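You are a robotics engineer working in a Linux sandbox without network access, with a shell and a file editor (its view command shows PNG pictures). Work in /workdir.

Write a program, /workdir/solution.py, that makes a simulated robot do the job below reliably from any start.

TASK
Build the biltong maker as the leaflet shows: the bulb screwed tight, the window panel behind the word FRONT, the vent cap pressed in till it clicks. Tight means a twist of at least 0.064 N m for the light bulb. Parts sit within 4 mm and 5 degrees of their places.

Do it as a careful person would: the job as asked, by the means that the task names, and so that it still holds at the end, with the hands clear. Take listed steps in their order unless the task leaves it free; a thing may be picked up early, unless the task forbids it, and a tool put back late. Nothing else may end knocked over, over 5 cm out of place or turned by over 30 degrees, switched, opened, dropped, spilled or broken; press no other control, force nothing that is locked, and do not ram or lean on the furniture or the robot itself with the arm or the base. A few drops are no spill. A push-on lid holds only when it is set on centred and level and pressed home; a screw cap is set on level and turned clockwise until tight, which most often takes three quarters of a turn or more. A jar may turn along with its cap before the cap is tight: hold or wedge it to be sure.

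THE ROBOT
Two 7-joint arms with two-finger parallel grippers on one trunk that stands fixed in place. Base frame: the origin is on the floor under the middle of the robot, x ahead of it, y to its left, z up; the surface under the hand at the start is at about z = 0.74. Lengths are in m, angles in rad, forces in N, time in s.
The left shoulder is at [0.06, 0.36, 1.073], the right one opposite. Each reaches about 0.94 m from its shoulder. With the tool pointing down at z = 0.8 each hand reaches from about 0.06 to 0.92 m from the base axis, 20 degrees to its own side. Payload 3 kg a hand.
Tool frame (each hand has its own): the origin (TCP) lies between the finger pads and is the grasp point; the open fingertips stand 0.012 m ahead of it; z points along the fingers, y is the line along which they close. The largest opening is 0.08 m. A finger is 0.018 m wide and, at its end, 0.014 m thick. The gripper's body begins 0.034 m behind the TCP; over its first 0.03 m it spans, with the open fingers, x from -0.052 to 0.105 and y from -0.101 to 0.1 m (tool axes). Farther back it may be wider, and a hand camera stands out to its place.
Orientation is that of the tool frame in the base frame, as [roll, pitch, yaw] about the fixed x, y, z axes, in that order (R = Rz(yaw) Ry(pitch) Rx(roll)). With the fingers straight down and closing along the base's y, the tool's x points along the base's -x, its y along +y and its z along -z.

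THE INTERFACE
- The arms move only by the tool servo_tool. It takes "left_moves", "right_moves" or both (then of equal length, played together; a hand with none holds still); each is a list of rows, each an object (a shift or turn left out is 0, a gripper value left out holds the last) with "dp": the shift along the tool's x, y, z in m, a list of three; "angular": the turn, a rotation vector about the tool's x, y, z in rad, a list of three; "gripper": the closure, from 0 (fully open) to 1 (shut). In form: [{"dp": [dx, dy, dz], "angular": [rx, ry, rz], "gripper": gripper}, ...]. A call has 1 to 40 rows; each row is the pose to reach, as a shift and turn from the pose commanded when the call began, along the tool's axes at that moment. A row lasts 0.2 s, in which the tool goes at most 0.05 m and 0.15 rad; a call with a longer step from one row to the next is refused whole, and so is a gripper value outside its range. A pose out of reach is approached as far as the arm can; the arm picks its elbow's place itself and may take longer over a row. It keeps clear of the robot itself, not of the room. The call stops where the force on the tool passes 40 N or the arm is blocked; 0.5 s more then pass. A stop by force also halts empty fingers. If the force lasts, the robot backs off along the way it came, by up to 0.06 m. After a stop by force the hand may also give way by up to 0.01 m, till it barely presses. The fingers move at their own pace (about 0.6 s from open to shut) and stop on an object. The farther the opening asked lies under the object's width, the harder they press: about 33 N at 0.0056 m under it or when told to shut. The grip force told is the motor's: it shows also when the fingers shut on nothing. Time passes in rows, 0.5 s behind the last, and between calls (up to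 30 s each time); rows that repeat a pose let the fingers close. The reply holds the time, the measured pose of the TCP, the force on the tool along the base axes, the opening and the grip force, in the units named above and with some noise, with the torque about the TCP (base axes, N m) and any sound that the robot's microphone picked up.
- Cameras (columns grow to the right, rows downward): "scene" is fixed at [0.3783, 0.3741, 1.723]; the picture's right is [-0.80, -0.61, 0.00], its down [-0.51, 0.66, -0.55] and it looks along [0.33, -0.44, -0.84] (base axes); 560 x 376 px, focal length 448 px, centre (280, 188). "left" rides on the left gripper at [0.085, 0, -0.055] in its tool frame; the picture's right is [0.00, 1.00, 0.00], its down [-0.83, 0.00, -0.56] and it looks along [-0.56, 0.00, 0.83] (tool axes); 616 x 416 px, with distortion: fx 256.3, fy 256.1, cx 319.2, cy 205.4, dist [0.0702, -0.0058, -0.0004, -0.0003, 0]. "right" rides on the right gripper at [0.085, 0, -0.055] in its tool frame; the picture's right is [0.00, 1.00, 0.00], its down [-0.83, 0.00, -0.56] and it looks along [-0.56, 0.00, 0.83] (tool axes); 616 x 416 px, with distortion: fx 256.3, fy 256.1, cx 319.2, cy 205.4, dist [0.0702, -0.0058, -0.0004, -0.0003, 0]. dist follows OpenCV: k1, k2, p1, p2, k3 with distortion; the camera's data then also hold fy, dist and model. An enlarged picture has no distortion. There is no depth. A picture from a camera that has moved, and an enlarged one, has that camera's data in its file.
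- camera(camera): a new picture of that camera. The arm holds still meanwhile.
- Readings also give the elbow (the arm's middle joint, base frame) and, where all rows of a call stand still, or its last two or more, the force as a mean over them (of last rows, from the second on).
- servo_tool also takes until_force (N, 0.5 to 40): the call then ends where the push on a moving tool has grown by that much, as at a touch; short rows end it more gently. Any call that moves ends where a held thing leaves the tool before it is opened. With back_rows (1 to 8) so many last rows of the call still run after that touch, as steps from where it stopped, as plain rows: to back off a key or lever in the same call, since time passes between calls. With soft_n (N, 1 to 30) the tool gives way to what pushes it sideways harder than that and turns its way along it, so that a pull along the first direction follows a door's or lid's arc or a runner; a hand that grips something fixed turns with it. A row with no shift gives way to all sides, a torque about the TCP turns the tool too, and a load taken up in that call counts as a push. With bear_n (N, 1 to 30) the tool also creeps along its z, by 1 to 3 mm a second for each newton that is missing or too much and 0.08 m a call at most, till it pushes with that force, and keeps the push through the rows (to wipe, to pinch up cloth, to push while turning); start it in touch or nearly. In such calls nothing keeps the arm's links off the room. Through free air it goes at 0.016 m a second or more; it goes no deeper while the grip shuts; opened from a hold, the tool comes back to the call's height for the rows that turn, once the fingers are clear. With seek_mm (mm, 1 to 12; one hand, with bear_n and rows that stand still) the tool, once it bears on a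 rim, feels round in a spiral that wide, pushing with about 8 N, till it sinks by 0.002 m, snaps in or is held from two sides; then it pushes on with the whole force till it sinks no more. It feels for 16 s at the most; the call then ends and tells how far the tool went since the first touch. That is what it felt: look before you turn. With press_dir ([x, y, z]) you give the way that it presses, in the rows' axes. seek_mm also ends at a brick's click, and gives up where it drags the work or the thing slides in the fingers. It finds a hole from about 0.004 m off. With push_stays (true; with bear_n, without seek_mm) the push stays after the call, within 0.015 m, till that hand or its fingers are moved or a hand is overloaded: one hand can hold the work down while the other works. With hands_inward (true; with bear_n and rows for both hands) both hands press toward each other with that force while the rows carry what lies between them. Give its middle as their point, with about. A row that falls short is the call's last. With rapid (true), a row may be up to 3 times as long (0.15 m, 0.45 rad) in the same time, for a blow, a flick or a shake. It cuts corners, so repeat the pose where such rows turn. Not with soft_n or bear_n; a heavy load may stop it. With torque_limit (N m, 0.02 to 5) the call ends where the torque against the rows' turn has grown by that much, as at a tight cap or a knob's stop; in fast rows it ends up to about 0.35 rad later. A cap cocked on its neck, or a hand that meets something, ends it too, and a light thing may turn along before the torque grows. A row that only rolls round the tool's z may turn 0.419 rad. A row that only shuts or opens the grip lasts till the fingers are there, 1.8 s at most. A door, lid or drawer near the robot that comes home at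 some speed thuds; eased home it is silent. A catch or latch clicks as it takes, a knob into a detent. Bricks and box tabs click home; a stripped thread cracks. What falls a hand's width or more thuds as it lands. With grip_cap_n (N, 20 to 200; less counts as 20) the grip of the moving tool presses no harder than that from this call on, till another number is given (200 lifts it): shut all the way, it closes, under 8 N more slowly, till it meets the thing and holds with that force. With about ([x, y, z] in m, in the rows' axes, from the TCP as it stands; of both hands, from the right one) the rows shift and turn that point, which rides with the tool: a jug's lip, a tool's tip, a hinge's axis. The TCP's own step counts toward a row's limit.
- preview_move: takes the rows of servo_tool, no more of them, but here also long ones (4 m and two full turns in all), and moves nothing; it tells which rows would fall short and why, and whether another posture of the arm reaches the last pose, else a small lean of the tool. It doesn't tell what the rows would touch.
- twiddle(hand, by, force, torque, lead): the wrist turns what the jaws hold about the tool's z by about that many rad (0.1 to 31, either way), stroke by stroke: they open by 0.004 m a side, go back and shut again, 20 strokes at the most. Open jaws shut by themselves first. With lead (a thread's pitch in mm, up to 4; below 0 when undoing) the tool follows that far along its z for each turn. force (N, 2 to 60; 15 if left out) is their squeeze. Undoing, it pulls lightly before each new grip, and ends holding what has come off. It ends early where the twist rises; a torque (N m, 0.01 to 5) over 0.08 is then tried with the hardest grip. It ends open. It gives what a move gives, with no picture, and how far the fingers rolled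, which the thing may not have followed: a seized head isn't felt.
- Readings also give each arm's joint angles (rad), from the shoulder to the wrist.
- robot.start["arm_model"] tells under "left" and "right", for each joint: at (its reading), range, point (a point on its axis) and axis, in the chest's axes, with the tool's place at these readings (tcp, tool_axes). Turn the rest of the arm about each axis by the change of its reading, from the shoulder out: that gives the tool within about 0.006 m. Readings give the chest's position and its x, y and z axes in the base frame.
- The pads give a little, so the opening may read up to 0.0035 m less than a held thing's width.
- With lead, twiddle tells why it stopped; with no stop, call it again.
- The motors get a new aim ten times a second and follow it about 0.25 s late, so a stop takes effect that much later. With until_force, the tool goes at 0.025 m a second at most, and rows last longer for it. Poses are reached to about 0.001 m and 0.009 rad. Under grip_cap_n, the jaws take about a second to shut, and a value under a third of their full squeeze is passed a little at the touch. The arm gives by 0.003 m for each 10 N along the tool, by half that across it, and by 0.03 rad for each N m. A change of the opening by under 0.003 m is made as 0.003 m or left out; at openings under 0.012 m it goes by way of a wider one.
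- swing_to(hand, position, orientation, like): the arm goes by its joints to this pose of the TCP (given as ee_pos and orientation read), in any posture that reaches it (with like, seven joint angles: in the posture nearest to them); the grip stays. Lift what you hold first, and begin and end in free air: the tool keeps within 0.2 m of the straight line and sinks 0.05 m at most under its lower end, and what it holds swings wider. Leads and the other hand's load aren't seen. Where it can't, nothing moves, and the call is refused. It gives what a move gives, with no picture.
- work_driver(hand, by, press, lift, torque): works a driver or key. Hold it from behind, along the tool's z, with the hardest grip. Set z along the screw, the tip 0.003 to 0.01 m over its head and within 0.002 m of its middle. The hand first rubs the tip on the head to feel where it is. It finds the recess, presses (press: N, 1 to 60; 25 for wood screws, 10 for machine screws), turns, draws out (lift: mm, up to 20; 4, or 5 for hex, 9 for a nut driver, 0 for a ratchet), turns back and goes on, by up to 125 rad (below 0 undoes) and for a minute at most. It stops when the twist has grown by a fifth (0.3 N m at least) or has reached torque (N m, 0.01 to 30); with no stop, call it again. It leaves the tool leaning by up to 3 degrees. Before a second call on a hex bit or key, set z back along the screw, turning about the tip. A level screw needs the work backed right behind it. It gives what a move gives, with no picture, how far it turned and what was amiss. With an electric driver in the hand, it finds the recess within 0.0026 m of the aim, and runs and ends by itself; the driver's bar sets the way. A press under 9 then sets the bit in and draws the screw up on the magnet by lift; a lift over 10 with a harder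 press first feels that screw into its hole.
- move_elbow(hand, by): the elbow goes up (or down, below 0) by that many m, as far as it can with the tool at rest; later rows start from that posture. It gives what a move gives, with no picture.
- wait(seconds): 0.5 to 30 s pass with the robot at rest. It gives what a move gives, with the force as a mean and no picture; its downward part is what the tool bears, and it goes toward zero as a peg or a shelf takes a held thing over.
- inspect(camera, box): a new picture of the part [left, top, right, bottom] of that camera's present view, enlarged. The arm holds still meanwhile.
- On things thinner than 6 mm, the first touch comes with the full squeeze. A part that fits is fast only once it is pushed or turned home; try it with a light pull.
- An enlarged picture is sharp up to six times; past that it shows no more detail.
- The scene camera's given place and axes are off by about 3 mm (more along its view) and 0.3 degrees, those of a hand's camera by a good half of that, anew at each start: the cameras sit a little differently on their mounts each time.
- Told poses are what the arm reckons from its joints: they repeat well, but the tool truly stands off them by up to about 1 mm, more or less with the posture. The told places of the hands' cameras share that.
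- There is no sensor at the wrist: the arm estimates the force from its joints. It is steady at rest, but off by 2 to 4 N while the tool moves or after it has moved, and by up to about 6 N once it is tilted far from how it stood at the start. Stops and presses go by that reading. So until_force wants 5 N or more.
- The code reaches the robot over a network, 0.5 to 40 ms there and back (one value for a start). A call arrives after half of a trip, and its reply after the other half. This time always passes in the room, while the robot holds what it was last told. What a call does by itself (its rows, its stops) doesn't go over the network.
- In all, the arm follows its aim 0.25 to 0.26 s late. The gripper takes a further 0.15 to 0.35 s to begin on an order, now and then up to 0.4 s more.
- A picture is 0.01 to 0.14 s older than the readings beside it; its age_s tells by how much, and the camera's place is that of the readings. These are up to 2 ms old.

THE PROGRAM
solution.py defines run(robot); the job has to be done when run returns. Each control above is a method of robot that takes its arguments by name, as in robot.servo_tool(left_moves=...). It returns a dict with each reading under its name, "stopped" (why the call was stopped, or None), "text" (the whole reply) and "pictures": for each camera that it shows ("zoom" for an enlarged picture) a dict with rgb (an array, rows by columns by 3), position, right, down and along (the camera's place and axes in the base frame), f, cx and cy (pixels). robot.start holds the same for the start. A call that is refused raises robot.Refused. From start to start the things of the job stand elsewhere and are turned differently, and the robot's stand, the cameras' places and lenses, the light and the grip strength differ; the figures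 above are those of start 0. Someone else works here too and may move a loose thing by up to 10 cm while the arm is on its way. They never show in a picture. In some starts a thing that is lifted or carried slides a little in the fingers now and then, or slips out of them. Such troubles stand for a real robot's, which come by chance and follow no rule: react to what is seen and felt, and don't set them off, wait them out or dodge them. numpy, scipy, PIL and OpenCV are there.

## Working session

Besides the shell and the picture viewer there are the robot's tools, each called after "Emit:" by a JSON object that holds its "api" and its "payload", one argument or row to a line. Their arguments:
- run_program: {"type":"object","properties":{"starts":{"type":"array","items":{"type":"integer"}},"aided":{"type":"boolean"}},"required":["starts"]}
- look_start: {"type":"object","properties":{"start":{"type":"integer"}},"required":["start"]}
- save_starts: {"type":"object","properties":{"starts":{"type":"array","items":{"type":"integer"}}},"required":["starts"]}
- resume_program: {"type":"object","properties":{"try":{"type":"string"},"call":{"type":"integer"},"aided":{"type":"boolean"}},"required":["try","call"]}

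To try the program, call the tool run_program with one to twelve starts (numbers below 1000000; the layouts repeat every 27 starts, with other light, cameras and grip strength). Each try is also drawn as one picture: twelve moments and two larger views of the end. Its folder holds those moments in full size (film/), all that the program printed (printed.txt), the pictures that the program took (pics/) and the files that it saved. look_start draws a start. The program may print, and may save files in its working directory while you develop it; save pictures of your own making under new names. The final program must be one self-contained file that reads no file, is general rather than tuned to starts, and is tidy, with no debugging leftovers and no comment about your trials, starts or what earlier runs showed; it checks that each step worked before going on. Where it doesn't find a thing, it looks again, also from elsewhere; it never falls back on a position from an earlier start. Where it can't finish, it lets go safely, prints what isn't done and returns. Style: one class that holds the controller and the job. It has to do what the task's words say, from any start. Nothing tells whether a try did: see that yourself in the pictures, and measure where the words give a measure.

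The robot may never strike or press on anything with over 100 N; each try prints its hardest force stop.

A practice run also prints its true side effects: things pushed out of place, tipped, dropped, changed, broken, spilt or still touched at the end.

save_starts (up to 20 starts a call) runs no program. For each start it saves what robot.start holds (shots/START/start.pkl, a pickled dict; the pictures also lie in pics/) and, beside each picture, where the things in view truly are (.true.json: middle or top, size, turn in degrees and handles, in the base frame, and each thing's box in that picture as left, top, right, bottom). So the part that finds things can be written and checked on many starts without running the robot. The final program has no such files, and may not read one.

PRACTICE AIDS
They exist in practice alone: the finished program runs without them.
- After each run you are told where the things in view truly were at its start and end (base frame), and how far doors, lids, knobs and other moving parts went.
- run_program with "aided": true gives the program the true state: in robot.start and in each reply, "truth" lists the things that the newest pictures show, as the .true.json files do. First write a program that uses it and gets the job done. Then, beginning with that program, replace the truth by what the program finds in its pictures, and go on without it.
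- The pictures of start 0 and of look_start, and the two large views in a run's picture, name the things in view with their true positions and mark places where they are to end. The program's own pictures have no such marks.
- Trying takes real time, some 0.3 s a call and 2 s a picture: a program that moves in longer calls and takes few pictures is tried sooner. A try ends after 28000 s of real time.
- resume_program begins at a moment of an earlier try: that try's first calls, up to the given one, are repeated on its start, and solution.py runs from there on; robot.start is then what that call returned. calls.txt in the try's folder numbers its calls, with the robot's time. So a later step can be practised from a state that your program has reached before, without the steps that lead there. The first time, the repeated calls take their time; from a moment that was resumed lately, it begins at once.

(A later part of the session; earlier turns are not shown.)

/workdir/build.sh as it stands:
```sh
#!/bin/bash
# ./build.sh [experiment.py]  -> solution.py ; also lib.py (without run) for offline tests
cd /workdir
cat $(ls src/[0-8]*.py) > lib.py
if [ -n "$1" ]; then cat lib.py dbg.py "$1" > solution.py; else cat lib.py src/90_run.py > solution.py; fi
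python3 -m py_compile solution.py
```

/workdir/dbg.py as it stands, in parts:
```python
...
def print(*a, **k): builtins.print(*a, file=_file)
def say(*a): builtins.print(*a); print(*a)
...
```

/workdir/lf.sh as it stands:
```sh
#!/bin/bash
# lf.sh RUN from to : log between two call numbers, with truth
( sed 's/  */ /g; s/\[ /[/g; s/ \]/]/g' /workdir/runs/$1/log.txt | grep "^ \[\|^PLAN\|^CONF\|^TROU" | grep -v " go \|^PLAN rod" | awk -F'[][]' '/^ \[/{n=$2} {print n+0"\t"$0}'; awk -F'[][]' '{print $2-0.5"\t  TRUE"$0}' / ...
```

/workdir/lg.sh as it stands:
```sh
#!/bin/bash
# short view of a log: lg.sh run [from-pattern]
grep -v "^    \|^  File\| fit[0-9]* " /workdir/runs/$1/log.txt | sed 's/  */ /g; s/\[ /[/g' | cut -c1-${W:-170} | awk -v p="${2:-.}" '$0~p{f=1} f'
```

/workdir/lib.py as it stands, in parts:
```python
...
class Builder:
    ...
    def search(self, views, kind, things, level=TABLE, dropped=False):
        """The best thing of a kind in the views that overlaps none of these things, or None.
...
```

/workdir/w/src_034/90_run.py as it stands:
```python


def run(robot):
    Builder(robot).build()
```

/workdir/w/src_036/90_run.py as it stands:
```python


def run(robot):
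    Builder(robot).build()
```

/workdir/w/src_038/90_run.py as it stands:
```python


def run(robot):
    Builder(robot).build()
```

View /workdir/w/a.png

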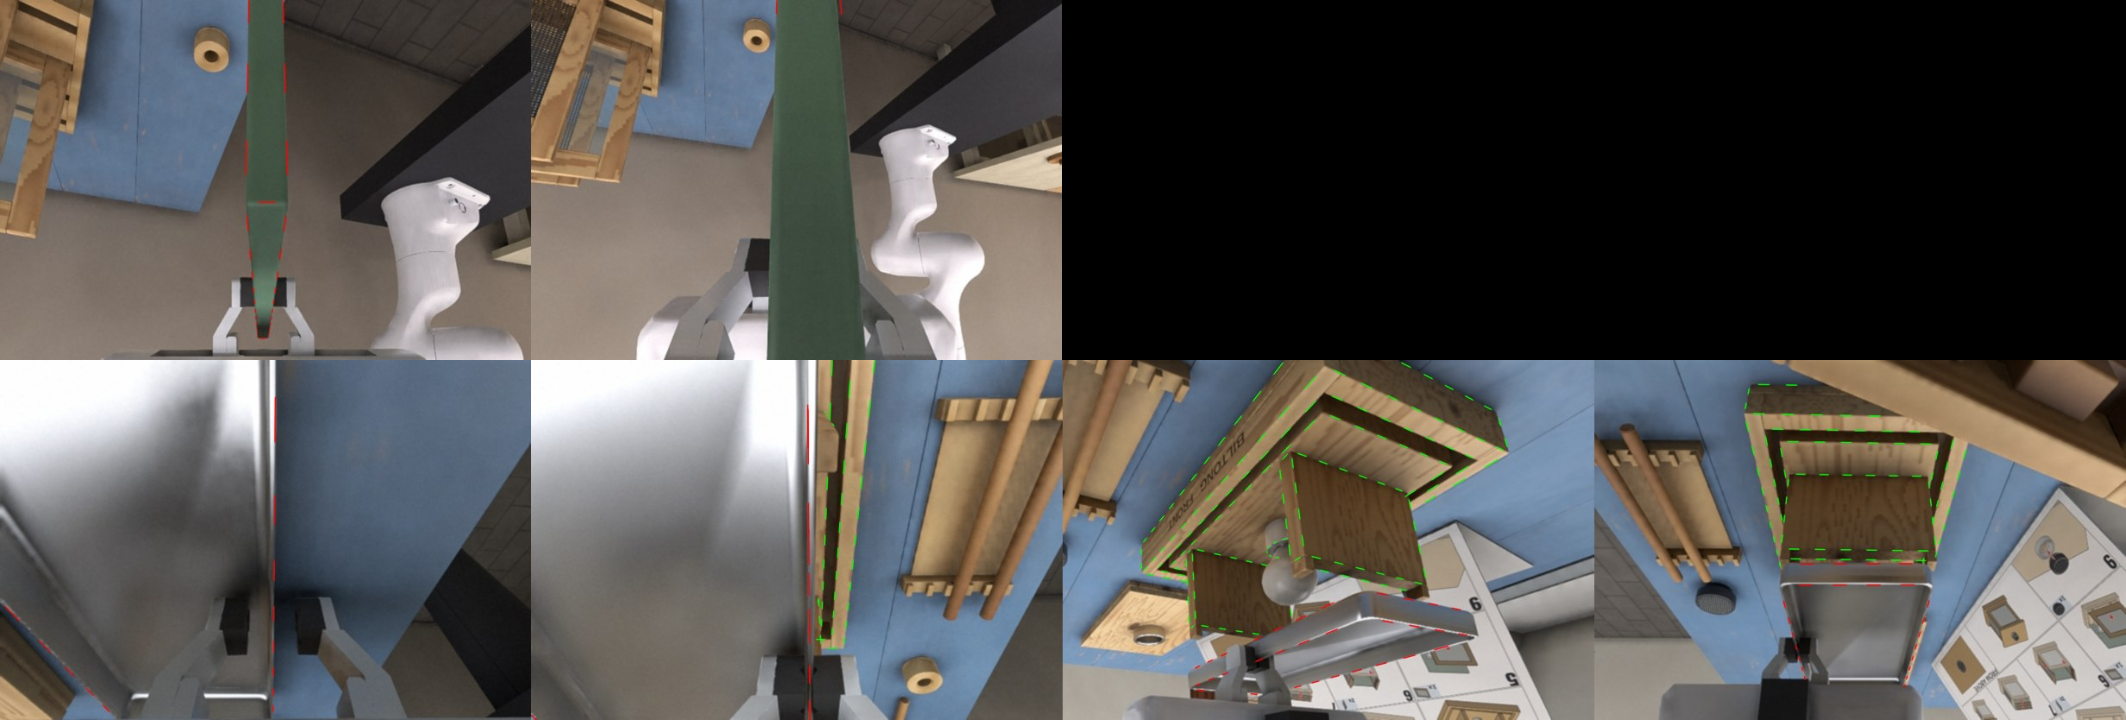

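```bash
cd /workdir && for s in 87 91 93; do echo "## $s"; W=170 ./lg.sh 038_start$s "==== pan" | grep -v follow_up | head -9; done; echo; W=170 ./lg.sh 038_start87 "==== window" | grep -v "follow_up\| go " | head -40
```

```text
## 87
==== pan
PLAN back cost 1.55 left [-50, 0, 229, 0, 0, 38] spin 0 cpu 5.0
 [133] t=344 go right [0.52 -0.45 1.2 0. 0. -0. ] elbow y -0.41 sw 8 cpu 0.1
 [134] t=349 go left [0.7 0.41 1.03 15.94 -1.87 37.97] elbow y 0.30 sw 12 cpu 0.1
 [144] GRIP back w 0.009 f 22.0
 [146] servo_tool LOST stopped in row 4 (left hand): the held thing left the tool; the commanded pose is now the measured one 0 []
TROUBLE [146] the back slipped out of the fingers

 [148] t=368 go left [0.6 0.27 1.23 0. 0. -8. ] elbow y 0.35 sw -1 cpu 0.1
## 91
==== pan
PLAN back cost 1.63 left [-35, 0, 219, 0, 0, 15] -> right [35, 0, 224, 180, 0, 38] spin 0 cpu 5.2
 [131] t=355 go left [0.71 0.3 1.03 -6.1 -1.88 14.95] elbow y 0.30 sw 10 cpu 0.1
 [137] GRIP back w 0.0088 f 20.9
 [138] servo_tool WIDTH left 0.0088 -> 0.0084
 [140] t=373 go right [0.52 -0.45 1.2 0. 0. -0. ] elbow y -0.35 sw -1 cpu 0.1
 [143] swing_to LOST stopped (left hand): the held thing left the tool; the commanded pose is now the measured one 1 ['heard: thud']
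TROUBLE [143] the back slipped out of the fingers

## 93
==== pan
PLAN back cost 1.03 left [-50, 0, 229, 0, 0, 38] spin 0 cpu 5.0
 [104] t=310 go left [0.68 0.35 1.03 23.49 -1.96 37.97] elbow y 0.32 sw 8 cpu 0.2
 [113] GRIP back w 0.009 f 43.6
 [114] servo_tool LOST stopped in row 9 (left hand): the held thing left the tool; the commanded pose is now the measured one 0 []
TROUBLE [114] the back slipped out of the fingers

 [116] t=328 go left [0.6 0.27 1.23 0. 0. -8. ] elbow y 0.35 sw -1 cpu 0.2
 [118] t=332 go right [0.6 -0.4 1.23 0. 0. -8. ] elbow y -0.37 sw 0 cpu 0.1

==== window
PLAN gauze cost 0.59 left [-45, 6, 219, 0, 0, 15] spin 0 cpu 0.4
 [240] GRIP gauze w 0.0198 f 22.0
 [251] SIGHT gauze ok q 0.53 slid [-0.3 0.1 0.4]mm [0.03 0.51 -0.23]deg
 [256] insert -> True [0.2 -0.7 0.8]mm [-0.15 0.04 -0.13]deg
CONFIRM gauze True [-0.3 0. 0.8]mm [0.08 0.08 -0.26]deg q 0.61
==== s11 call 260 t=629
==== g0
PLAN gauze cost 0.07 left [-18, 6, 214, 0, 0, 0] spin 0 cpu 0.3
 [267] GRIP gauze w 0.0198 f 22.0
 [268] servo_tool LOST None 0 []
TROUBLE [268] the gauze slipped out of the fingers

 [269] servo_tool left: STOP=stopped in row 1 (left hand): the held thing left the tool; the commanded p F=[0.3, -0.9, -1.7] w=0.0 []
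TROUBLE [269] the left hand was stopped on its way

 [279] SEARCH 3 gauze
PLAN gauze cost 0.07 left [-18, 6, 214, 0, 0, 0] spin 0 cpu 0.3
 [286] GRIP gauze w 0.0198 f 21.7
 [298] SIGHT gauze ok q 0.50 slid [0.3 0.1 -2.5]mm [-0.06 1.34 0.22]deg
 [303] servo_tool left: STOP=stopped in row 15 (left hand): the force on the tool changed by as much as F=[-1.0, -1.0, -0.9] w=0.0198 []
 [303] insert -> True [-0.5 -0.8 0.5]mm [-0.23 0.02 0.02]deg
CONFIRM gauze True [-0.5 -1.2 0.6]mm [-0.47 -0.12 0.09]deg q 0.69
==== s12 call 307 t=736
==== g1
PLAN rod cost 104.48 right [0, 60, 6, -90, 0, 0] spin 180 cpu 3.4
TROUBLE [307] there is no way to get the rod to its place

 [317] SEARCH 4 rod
PLAN rod cost 104.49 right [0, 60, 6, -90, 0, 0] spin 180 cpu 3.6
TROUBLE [317] there is no way to get the rod to its place

 [327] SEARCH 5 rod
PLAN rod cost 104.51 right [0, 60, 6, -90, 0, 0] spin 180 cpu 3.7
TROUBLE [327] there is no way to get the rod to its place

 [337] SEARCH 6 rod
PLAN rod cost 104.52 right [0, 60, 6, -90, 0, 0] spin 180 cpu 3.9
TROUBLE [337] there is no way to get the rod to its place
```

```bash
cd /workdir && W=170 ./lg.sh 038_start90 "==== survey" | grep -v "follow_up\| go " | head -24 | uniq -c; grep -h "GRIP back\|GRIP window" runs/038_start*/log.txt | head -30 | tr '\n' ';' | sed 's/  */ /g'
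```

```text
      1 ==== survey
      1 PLAN rod cost 0.24 left [-1, 0, 3, -90, 10, 0] spin 0 cpu 1.6
      1 PLAN rod cost 0.37 left [0, 0, 6, -90, 0, 0] spin 0 cpu 1.5
      1 PLAN rod cost 0.00 left [0, 0, -1, -90, 0, 0] spin 0 cpu 1.6
      1 ==== s1 call 25 t=43
      1 ==== clear
      1 PLAN rod cost 0.39 right [0, 0, 6, 90, 0, 0] spin 0 cpu 1.1
      1 ==== s2 call 25 t=43
      1 ==== room0
      1 PLAN rod cost 105.24 right [-3, -30, 6, 90, -25, 0] spin 0 cpu 1.0
      1 PLAN rod cost 0.00 left [0, 0, -1, -90, 0, 0] spin 0 cpu 1.6
      1 PLAN rod cost 0.39 right [0, 0, 6, -90, 0, 0] spin 180 cpu 1.1
      1 PLAN rod cost 0.37 right [0, 0, 6, 90, 0, 0] spin 180 cpu 0.9
      1 PLAN rod cost 0.37 right [0, 0, 6, 90, 0, 0] spin 180 cpu 1.3
      1  [32] GRIP rod w 0.0112 f 21.6
      1  [38] insert -> True [0.6 0. -3. ]mm [0.11 0.21 0.38]deg
      1 ==== s3 call 40 t=94
      1 ==== room1
      1 PLAN rod cost 118.15 right [-1, 90, 3, 90, -25, 0] spin 0 cpu 0.9
      1 PLAN rod cost 0.24 left [-1, 0, 3, -90, 10, 0] spin 0 cpu 1.3
      1 PLAN rod cost 2.07 left [0, 60, 6, -90, 0, 0] spin 0 cpu 0.9
      1 PLAN rod cost 2.08 left [0, -60, 6, 90, 0, 0] spin 180 cpu 0.9
      2 PLAN rod cost 2.07 left [0, 60, 6, -90, 0, 0] spin 0 cpu 0.9
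 [144] GRIP back w 0.009 f 22.0; [182] GRIP back w 0.009 f 22.4; [211] GRIP window w 0.009 f 22.2; [167] GRIP back w 0.009 f 20.4; [179] GRIP back w 0.009 f 21.2; [208] GRIP window w 0.009 f 21.0; [137] GRIP back w 0.0088 f 20.9; [113] GRIP back w 0.009 f 43.6; [132] GRIP back w 0.009 f 44.0; [160] GRIP window w 0.009 f 44.1; [107] GRIP back w 0.009 f 25.3; [169] GRIP back w 0.009 f 21.0; [110] GRIP back w 0.0089 f 32.9; [138] GRIP window w 0.0089 f 33.6; [112] GRIP back w 0.009 f 26.1; [150] GRIP window w 0.009 f 26.2; [109] GRIP back w 0.009 f 21.4; [164] GRIP back w 0.009 f 20.3; [204] GRIP window w 0.009 f 20.7;
```

```bash
cd /workdir && ./lf.sh 038_start91 125 146; sed -n 135,145p runs/038_start91/calls.txt; ./lf.sh 038_start93 100 135 | grep -v "follow_up\|TRUE.*gauze\|TRUE.*rod"; ./lf.sh 038_start87 134 185 | grep -v "follow_up\|TRUE.*gauze\|TRUE.*rod"; ls runs/038_start91/film
```

```text
 [126] servo_tool right: STOP=row 7 (right hand):  F=[-2.3, 1.2, 3.6] w=0.0028 []
 [126] insert -> True [0.7 -0.5 0.]mm [0.14 0.09 0.32]deg
  TRUE[129] drip pan [0.772, -0.139, 0.867] yaw -90.0 tilt 0
 [130] fit19 pan [0.7715 -0.1401 0.8562] ypr [0.46 -0.15 0.41] q 0.60
 [130] fit19 base [0.7713 -0.1393 0.7398] ypr [-0.13 -0.11 0.03] q 0.76
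CONFIRM pan True [0.4 -0.7 -1.6]mm [0.38 -0.03 0.59]deg q 0.60
PLAN back cost 1.63 left [-35, 0, 219, 0, 0, 15] -> right [35, 0, 224, 180, 0, 38] spin 0 cpu 5.2
 [132] fit20 back [0.762 0.2879 0.7476] ypr [-6.24 0.04 -1.61] q 0.45
 [136] fit21 back [0.7621 0.2878 0.7476] ypr [-6.23 0.04 -1.72] q 0.63
 [137] GRIP back w 0.0088 f 20.9
 [138] servo_tool WIDTH left 0.0088 -> 0.0084
 [143] swing_to LOST stopped (left hand): the held thing left the tool; the commanded pose is now the measured one 1 ['heard: thud
TROUBLE [143] the back slipped out of the fingers
 [144] servo_tool left: STOP=None F=[-1.2, 1.3, 1.7] w=0.0 ['heard: thud, thud']
135 361.2 s servo_tool
136 361.3 s inspect
137 362.8 s servo_tool
138 365.2 s servo_tool
139 368.9 s servo_tool
140 372.6 s servo_tool
141 374.2 s servo_tool
142 375.6 s swing_to
143 376.9 s swing_to
144 379.6 s servo_tool
145 381.3 s servo_tool
  TRUE[101] drip pan [0.744, -0.019, 0.867] yaw -90.0 tilt 0
 [102] fit13 pan [0.7442 -0.0198 0.8564] ypr [0.34 -0.03 0.33] q 0.62
 [102] fit13 base [0.7452 -0.0193 0.7401] ypr [0.05 -0.01 -0.] q 0.77
CONFIRM pan True [-1. -0.5 -1.8]mm [0.33 -0.02 0.29]deg q 0.62
PLAN back cost 1.03 left [-50, 0, 229, 0, 0, 38] spin 0 cpu 5.0
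 [108] fit14 back [0.7664 0.3823 0.7477] ypr [23.52 0.03 -2.1] q 0.57
 [112] fit15 back [0.7666 0.3824 0.7477] ypr [23.52 0.03 -2.07] q 0.51
 [113] GRIP back w 0.009 f 43.6
 [114] servo_tool LOST row 9 (left hand): the held thing left the tool; the commanded pose is now the measured one 0 []
TROUBLE [114] the back slipped out of the fingers
  TRUE[117] back panel [0.765, 0.389, 0.865] yaw 23.0 tilt 4
 [125] SEARCH 1 back
PLAN back cost 0.99 left [-50, 0, 224, 0, 0, 38] spin 0 cpu 0.6
 [127] fit16 back [0.7664 0.382 0.7479] ypr [23.59 0.04 -3.96] q 0.57
 [131] fit17 back [0.7668 0.3822 0.7479] ypr [23.59 0.04 -3.95] q 0.55
 [132] GRIP back w 0.009 f 44.0
 [139] fit19 back [0.7938 0.4301 0.7477] ypr [15.92 0.01 -1.82] q 0.60
 [143] fit20 back [0.7943 0.4303 0.7477] ypr [15.92 0.01 -1.86] q 0.53
 [144] GRIP back w 0.009 f 22.0
 [146] servo_tool LOST row 4 (left hand): the held thing left the tool; the commanded pose is now the measured one 0 []
TROUBLE [146] the back slipped out of the fingers
  TRUE[149] back panel [0.783, 0.428, 0.88] yaw 16.0 tilt 8
 [157] SEARCH 1 back
PLAN back cost 1.32 left [-35, 0, 229, 0, 0, 45] spin 0 cpu 0.6
 [159] fit21 back [0.7778 0.4264 0.7687] ypr [15.55 4.47 -0.1] q 0.33
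 [163] fit22 back [0.7778 0.4264 0.7687] ypr [15.55 4.47 -0.1] q 0.00
TROUBLE [165] the fingers didn't get round the back
 [175] SEARCH 2 back
PLAN back cost 1.26 left [-50, 0, 229, 0, 0, 45] spin 0 cpu 0.5
 [177] fit23 back [0.7661 0.4233 0.7632] ypr [15.59 8.14 0.02] q 0.52
 [181] fit24 back [0.766 0.4233 0.7632] ypr [15.59 8.14 -0.11] q 0.58
 [182] GRIP back w 0.009 f 22.4
00_0s.png
01_22s.png
02_67s.png
03_86s.png
04_118s.png
05_143s.png
06_181s.png
07_276s.png
08_355s.png
09_432s.png
10_537s.png
11_602s.png
```

```bash
cd /workdir && cat > e18.py <<'E'
def run(robot):
    r = robot.start
    print(r['left_ee_pos'], r['left_orientation'], r['left_width'], r['left_finger_force'], r['left_contact_force'], r['left_wrist_torque'])
    for k in range(3):
        for cam in ('left', 'scene'):
            r = robot.camera(camera=cam)
            say(cam, r['t'], r['left_width'], r['left_finger_force'], r['left_contact_force'], r['left_wrist_torque'], [(t['name'], t['centre'], t['tilt']) for t in r.get('truth', []) if 'back' in t['name']])
        robot.wait(seconds=2)
    say(r['left_ee_pos'])
E
./build.sh e18.py
```

```text
(no output)
```

Emit:
{"api": "resume_program", "payload": {
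  "try": "038_start91",
  "call": 138,
  "aided": true
}}

```text
start 91: the program crashed; ended at 365 s after 1 calls; force stops 0; side effects: bd back is still touched; picture: runs/039_start91/film.png
truly, at the start (base frame, m): back panel middle [0.763, 0.291, 0.866], turned -6.0 degrees; window panel middle [0.752, 0.188, 0.866], turned -6.0 degrees; gauze panel middle [0.758, 0.245, 0.865], turned -6.0 degrees; gauze panel middle [0.747, 0.142, 0.865], turned -6.0 degrees; drip pan middle [0.665, -0.429, 0.749], turned -93.0 degrees; hanging rod middle [0.573, -0.264, 0.746], turned 89.0 degrees; hanging rod middle [0.631, -0.12, 0.76], turned -90.0 degrees; hanging rod middle [0.666, -0.12, 0.76], turned -90.0 degrees; vented lid middle [0.85, -0.408, 0.758], turned -87.0 degrees; light bulb middle [0.585, 0.036, 0.78], turned -101.0 degrees; vent cap middle [0.663, -0.278, 0.752], turned -86.0 degrees; bulb stand middle [0.585, 0.036, 0.752], turned -101.0 degrees; panel holder middle [0.754, 0.21, 0.758], turned -96.0 degrees; rod rest middle [0.63, -0.12, 0.75], turned -90.0 degrees
truly, at the end (base frame, m): back panel middle [0.762, 0.292, 0.878], turned -6.0 degrees; window panel middle [0.752, 0.188, 0.866], turned -6.0 degrees; gauze panel middle [0.758, 0.245, 0.865], turned -6.0 degrees; gauze panel middle [0.747, 0.142, 0.865], turned -6.0 degrees; drip pan middle [0.772, -0.139, 0.867], turned -90.0 degrees; hanging rod middle [0.573, -0.264, 0.746], turned 89.0 degrees; hanging rod middle [0.679, -0.6, 0.746], turned 180.0 degrees; hanging rod middle [0.679, -0.661, 0.746], turned 180.0 degrees; vented lid middle [0.85, -0.408, 0.758], turned -87.0 degrees; vent cap middle [0.663, -0.278, 0.752], turned -86.0 degrees; grooved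 base middle [0.771, -0.14, 0.804], turned -90.0 degrees; rod rest middle [0.632, -0.12, 0.75], turned -90.0 degrees; panel holder middle [0.754, 0.21, 0.758], turned -96.0 degrees; bulb stand middle [0.585, 0.036, 0.752], turned -101.0 degrees; leaflet middle [1.095, -0.314, 0.873], turned -89.0 degrees
Traceback (most recent call last):
  File "solution.py", line 2267, in run
    say(cam, r['t'], r['left_width'], r['left_finger_force'], r['left_contact_force'], r['left_wrist_torque'], [(t['name'], t['centre'], t['tilt']) for t in r.get('truth', []) if 'back' in t['name']])
             ~^^^^^
KeyError: 't'
```

```bash
cd /workdir && for d in runs/03[0-8]_start*; do [ -f $d/log.txt ] && awk -v d=${d#runs/} '/GRIP/{g=$0; split($0,a,/[][]/); gn=a[2]} /LOST|WIDTH/{split($0,a,/[][]/); sub(/^ *\[[0-9]*\] /,"",g); printf "%s +%d | %s | %s\n", d, a[2]-gn, g, substr($0,4,60)}' $d/log.txt; done | sed 's/  */ /g' | cut -c1-140; echo; grep -h "SIGHT" runs/03[0-8]_start*/log.txt | python3 -c "
import sys,re,numpy as np,collections
D=collections.defaultdict(list)
for l in sys.stdin:
    k=l.split('SIGHT')[1].split()[0]; m=re.search(r'slid \[(.*?)\]mm \[(.*?)\]deg',l)
    if m: D[k].append(np.array((m[1]+' '+m[2]).split(),float))
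for k,v in D.items():
    v=np.array(v);n=np.linalg.norm(v[:,:3],axis=1);r=np.linalg.norm(v[:,3:],axis=1)
    print(k,len(v),'big:',[(round(a),round(b)) for a,b in zip(n,r) if a>3.5 or b>3.5][:24])
"
```

```text
032_start63 +302 | | [302] servo_tool LOST stopped in row 17 (right hand): the he
032_start69 +214 | | [214] servo_tool WIDTH right 0.0092 -> 0.0149
032_start69 +215 | | [215] servo_tool WIDTH right 0.0149 -> 0.009
032_start69 +216 | | [216] servo_tool WIDTH right 0.009 -> 0.0095
032_start69 +224 | | [224] servo_tool WIDTH right 0.0095 -> 0.009
032_start69 +236 | | [236] servo_tool WIDTH right 0.009 -> 0.0128
032_start69 +237 | | [237] servo_tool WIDTH right 0.0128 -> 0.009
032_start71 +66 | | [66] servo_tool WIDTH left 0.043 -> 0.0421
032_start71 +145 | | [145] servo_tool WIDTH left 0.0419 -> 0.0414
034_start78 +12 | GRIP bulb w 0.0434 f 18.9 | [61] servo_tool WIDTH right 0.0434 -> 0.043
034_start79 +2 | GRIP rod w 0.0107 f 31.4 | [263] servo_tool LOST stopped in row 11 (right hand): the he
034_start81 +6 | GRIP cap w 0.0499 f 37.8 | [401] servo_tool LOST stopped in row 6 (right hand): the hel
034_start82 +3 | GRIP bulb w 0.0432 f 17.9 | [56] servo_tool WIDTH left 0.0432 -> 0.0425
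034_start82 +6 | GRIP rod w 0.0109 f 25.5 | [227] swing_to LOST stopped (left hand): the held thing left
037_start87 +5 | GRIP back w 0.009 f 21.8 | [154] servo_tool WIDTH left 0.009 -> 0.0115
037_start87 +11 | GRIP back w 0.009 f 21.8 | [160] servo_tool WIDTH left 0.0112 -> 0.0118
037_start87 +15 | GRIP back w 0.009 f 21.8 | [164] servo_tool WIDTH left 0.0118 -> 0.0256
037_start87 +16 | GRIP back w 0.009 f 21.8 | [165] swing_to WIDTH left 0.0256 -> 0.024
037_start87 +18 | GRIP back w 0.009 f 21.8 | [167] servo_tool WIDTH left 0.0237 -> 0.0243
037_start87 +20 | GRIP back w 0.009 f 21.8 | [169] servo_tool WIDTH left 0.0243 -> 0.0147
037_start87 +29 | GRIP back w 0.009 f 21.8 | [178] servo_tool WIDTH left 0.0147 -> 0.0122
037_start87 +31 | GRIP back w 0.009 f 21.8 | [180] servo_tool WIDTH left 0.0122 -> 0.0147
037_start87 +42 | GRIP back w 0.009 f 21.8 | [191] servo_tool WIDTH left 0.0147 -> 0.0125
037_start87 +44 | GRIP back w 0.009 f 21.8 | [193] servo_tool WIDTH left 0.0122 -> 0.0141
037_start87 +51 | GRIP back w 0.009 f 21.8 | [200] servo_tool WIDTH left 0.0141 -> 0.0157
037_start87 +52 | GRIP back w 0.009 f 21.8 | [201] servo_tool WIDTH left 0.0157 -> 0.009
037_start87 +54 | GRIP back w 0.009 f 21.8 | [203] servo_tool WIDTH left 0.0093 -> 0.0118
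037_start88 +1 | GRIP pan w 0.0028 f 31.3 | [118] servo_tool LOST stopped in row 11 (right hand): the he
037_start89 +3 | GRIP lid w 0.0537 f 34.5 | [320] servo_tool WIDTH right 0.0537 -> 0.0425
037_start89 +4 | GRIP lid w 0.0537 f 34.5 | [321] servo_tool LOST None 0 []
037_start89 +2 | GRIP cap w 0.0503 f 34.7 | [374] servo_tool WIDTH left 0.0503 -> 0.0507
037_start91 +4 | GRIP rod w 0.0112 f 20.6 | [36] servo_tool LOST stopped in row 3 (right hand): the held
037_start91 +2 | GRIP bulb w 0.0432 f 20.7 | [86] servo_tool WIDTH right 0.0432 -> 0.0428
037_start91 +13 | GRIP bulb w 0.0432 f 20.7 | [97] servo_tool WIDTH right 0.0428 -> 0.0432
038_start87 +2 | GRIP back w 0.009 f 22.0 | [146] servo_tool LOST stopped in row 4 (left hand): the held
038_start87 +1 | GRIP gauze w 0.0198 f 22.0 | [268] servo_tool LOST None 0 []
038_start91 +1 | GRIP back w 0.0088 f 20.9 | [138] servo_tool WIDTH left 0.0088 -> 0.0084
038_start91 +6 | GRIP back w 0.0088 f 20.9 | [143] swing_to LOST stopped (left hand): the held thing left
038_start93 +1 | GRIP back w 0.009 f 43.6 | [114] servo_tool LOST stopped in row 9 (left hand): the held
038_start95 +2 | GRIP bulb w 0.0432 f 18.3 | [65] servo_tool WIDTH left 0.0432 -> 0.0428
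038_start99 +3 | GRIP rod w 0.0112 f 21.1 | [305] servo_tool LOST stopped in row 14 (right hand): the he

bulb 31 big: [(3, 6), (1, 5), (2, 5), (3, 6), (3, 6), (1, 5)]
pan 29 big: [(5, 2), (9, 3), (4, 1), (6, 2), (5, 1)]
back 39 big: [(4, 1), (21, 5), (2, 5), (3, 18), (3, 23), (5, 39), (6, 54), (7, 65), (2, 5), (3, 11), (2, 5), (3, 14), (3, 27), (4, 39), (3, 6), (4, 14)]
window 21 big: []
gauze 43 big: []
rod 51 big: []
lid 17 big: [(6, 0)]
cap 19 big: [(12, 3), (4, 29), (12, 0)]
```

```bash
cd /workdir && ./lf.sh 038_start99 180 206 | cut -c1-150; grep -A3 "^PLAN window" runs/038_start99/log.txt | head -5 | sed 's/  */ /g' | cut -c1-150; cat w/data.py w/b2.py off.py
```

```text
 [180] servo_tool right: STOP=row 15 (right hand):  F=[0.2, 0.5, 0.1] w=0.009 []
 [180] insert -> True [0.1 -0.9 -0.3]mm [-0.22 0.05 -0.04]deg
  TRUE[184] back panel [0.812, -0.07, 0.869] yaw -90.0 tilt 0
 [185] fit26 back [0.8119 -0.0689 0.7511] ypr [-90.04 -0.07 -0.01] q 0.53
 [185] fit26 base [0.7443 -0.0688 0.7399] ypr [0.05 -0. 0.01] q 0.55
CONFIRM back True [0.2 -0.1 -0.8]mm [-0.02 -0.08 -0.1]deg q 0.53
PLAN window cost 0.06 left [-1, 0, 219, 0, 0, 0] spin 180 cpu 0.6
 [187] fit27 window [0.6919 0.2368 0.7477] ypr [9.92 -5.87 -1.71] q 0.24
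TROUBLE [187] the window is not where it was seen
 [197] follow_up True gauze [0.7123 0.1882 0.748] ypr [10.94 0.02 -1.73] q 0.53
 [197] follow_up True gauze [0.6934 0.2906 0.7474] ypr [10.91 -0.05 -1.65] q 0.59
 [197] SEARCH 1 window
 [197] follow_up True window [0.7006 0.2378 0.7448] ypr [10.97 0.8 -1.73] q 0.24
PLAN window cost 0.06 left [-1, 0, 219, 0, 0, 0] spin 180 cpu 0.6
 [199] fit28 window [0.7006 0.2378 0.7448] ypr [10.94 0.8 -1.7] q 0.61
 [203] fit29 window [0.7006 0.2378 0.7449] ypr [10.94 0.8 -1.69] q 0.38
 [204] GRIP window w 0.009 f 20.7
PLAN window cost 0.06 left [-1, 0, 219, 0, 0, 0] spin 180 cpu 0.6
 [186] t=472 go left [ 0.66 0.24 1.03 9.73 -1.5 5.87] elbow y 0.30 sw 8 cpu 0.1
 [187] fit27 window [0.6919 0.2368 0.7477] ypr [ 9.92 -5.87 -1.71] q 0.24 moved [-0.2 0. -0. ]mm [-0.19 -0. 0.04]deg
TROUBLE [187] the window is not where it was seen
--
"all logged fits of a run, with their pictures"
import sys,pickle,glob,json,re
sys.path.insert(0,'/workdir')
from off import *
import viz
from PIL import Image
P=builtins.print
class Run:
    def __init__(s,name):
        s.dir='/workdir/runs/'+name;s.name=name;s.pics=sorted(glob.glob(s.dir+'/pics/*zoom.png'));s.cache={}
        s.log=open(s.dir+'/log.txt').read().split('\n');s.call={}
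        for l in s.log:
            m=re.match(r'\s*\[(\d+)\] fit(\d+) ',l)
            if m: s.call[int(m[2])]=int(m[1])
        s.truth=[]
        for l in open(s.dir+'/truth.txt'):
            m=re.match(r'\[(\d+)\] (.*) (\[.*\]) yaw (\S+) tilt (\S+)',l);s.truth.append((int(m[1]),m[2],np.array(eval(m[3])),float(m[4]),float(m[5])))
    def view(s,v):
        if v['n'] not in s.cache:
            rgb=np.array(Image.open(s.pics[v['n']-1]).convert('RGB'));s.cache[v['n']]=cv2.GaussianBlur(rgb.astype(np.float32),(0,0),0.6)+8
        w=SimpleNamespace(**{'known':None,**v});w.maps={};w.light=s.cache[v['n']];w.hands=[fat(h) for h in v['hands']];return w
    def fit(s,n):
        d=pickle.load(open(f'{s.dir}/fits/{n:03d}.pkl','rb'))
        return [s.view(v) for v in d['views']],[(fat(i),g) for i,g in d['loose']],[fat(o) for o in d['fixed']],d['mounts']
    def true(s,name,call):
        return [t for t in s.truth if t[1]==name and t[0]<=call][-1]
RUNS=sorted(d.split('/')[-1] for d in glob.glob('/workdir/runs/0[3-9]*_start*') if d.split('/')[-1]>'031' and (os.path.exists(d+'/s0.pkl') or os.path.exists(d+'/fail1.pkl')) and os.path.exists(d+'/fits/001.pkl'))
"replay of the searches for lost parts"
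from data import *
import off,resource,time
NAME={'rod':'hanging rod','cap':'vent cap','pan':'drip pan','lid':'vented lid','bulb':'light bulb','back':'back panel','window':'window panel','gauze':'gauze panel'}
def case(name,n):
    R=Run(name);b=offline(f'{R.dir}/search{n}.pkl');d=pickle.load(open(f'{R.dir}/search{n}v.pkl','rb'))
    views=[R.view(v) for v in d['views']];item=b.things[d['item']]
    seen=[t for v in d['views'] for t in (v['truth'] or []) if t['name']==NAME[item.kind]]
    mid=lambda t:apply(t.pose,(t.shape.skin.min(0)+t.shape.skin.max(0))/2)
    others=[mid(t) for t in b.all_of(item.kind) if t is not item]
    seen=[t for t in seen if all(np.linalg.norm(t['centre']-o)>0.008 for o in others)]
    return b,views,item,(seen[-1] if seen else None),mid
if __name__=='__main__':
    off.print=lambda *a,**k:None
    for a in sys.argv[1:]:
        name,ns=a.split(':') if ':' in a else (a,None)
        for n in (map(int,ns.split(',')) if ns else range(1,1+len(glob.glob(f'/workdir/runs/{name}/search*v.pkl')))):
            b,views,item,true,mid=case(name,n);b.keep_search=lambda *a:None;t=time.process_time()
            if os.environ.get('V'):
                f=off.fit
                def g(v,loose,*a,**k):
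                    p=loose[0][0].pose;f(v,loose,*a,**k);i=loose[0][0]
                    if i.quality>.3 or (true and np.linalg.norm(mid(i)-true['centre'])<.02): P('    ',np.round(p[:3,3],3),'->',show(i),f'like {likeness(v,i):.2f}')
                off.fit=g
            ok=b.follow_up(item,views,True)
            if os.environ.get('V'): off.fit=f
            P(name,n,ok,show(item),'| true',true and (true['centre'],true['yaw'],true['tilt']),'err',true and round(1e3*np.linalg.norm(mid(item)-true['centre']),1),f'cpu {time.process_time()-t:.0f}',flush=True)
"offline helpers: a Builder on a kinematic fake robot"
import sys,pickle,os,glob
sys.path.insert(0,'/workdir')
src=open('/workdir/lib.py').read()+open('/workdir/dbg.py').read().replace("open('log.txt', 'w', buffering=1)","sys.stdout")
exec(compile(src,'sol','exec'),globals())
class Fake:
    Refused=ValueError
    def __init__(s,start):
        s.start=dict(start);s.now=dict(start);s.now['text']='';s.now['stopped']=None;s.paths=[]
    def T(s,h): return shift(*s.now[h+'_ee_pos'])@turn('xyz',np.degrees(s.now[h+'_orientation']))
    def put(s,h,T):
        s.now[h+'_ee_pos']=T[:3,3].tolist();s.now[h+'_orientation']=Rotation.from_matrix(T[:3,:3]).as_euler('xyz').tolist()
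    def servo_tool(s,left_moves=None,right_moves=None,**k):
        for h,rows in(('left',left_moves),('right',right_moves)):
            if not rows: continue
            assert len(rows)<=40
            A=s.T(h);prev=np.eye(4)
            for r in rows:
                D=twist(np.r_[r.get('dp',[0,0,0]),r.get('angular',[0,0,0])]);e=untwist(inverse(prev)@D);prev=D
                assert np.linalg.norm(e[:3])<=0.05 and np.linalg.norm(e[3:])<=0.15,e
                if 'gripper' in r: s.now[h+'_width']=0.08*(1-r['gripper'])
            s.put(h,A@D);s.now['t']+=0.2*len(rows)+0.5
        return dict(s.now)
def offline(path):
    d=pickle.load(open(path,'rb'));st=dict(d['start']);st['pictures']=pickle.load(open('/workdir/shots/0/start.pkl','rb'))['pictures']
    b=Builder(Fake(st));b.load(path);return b
def last(s): return sorted(glob.glob(f'/workdir/runs/*_start{s}'))[-1]
```

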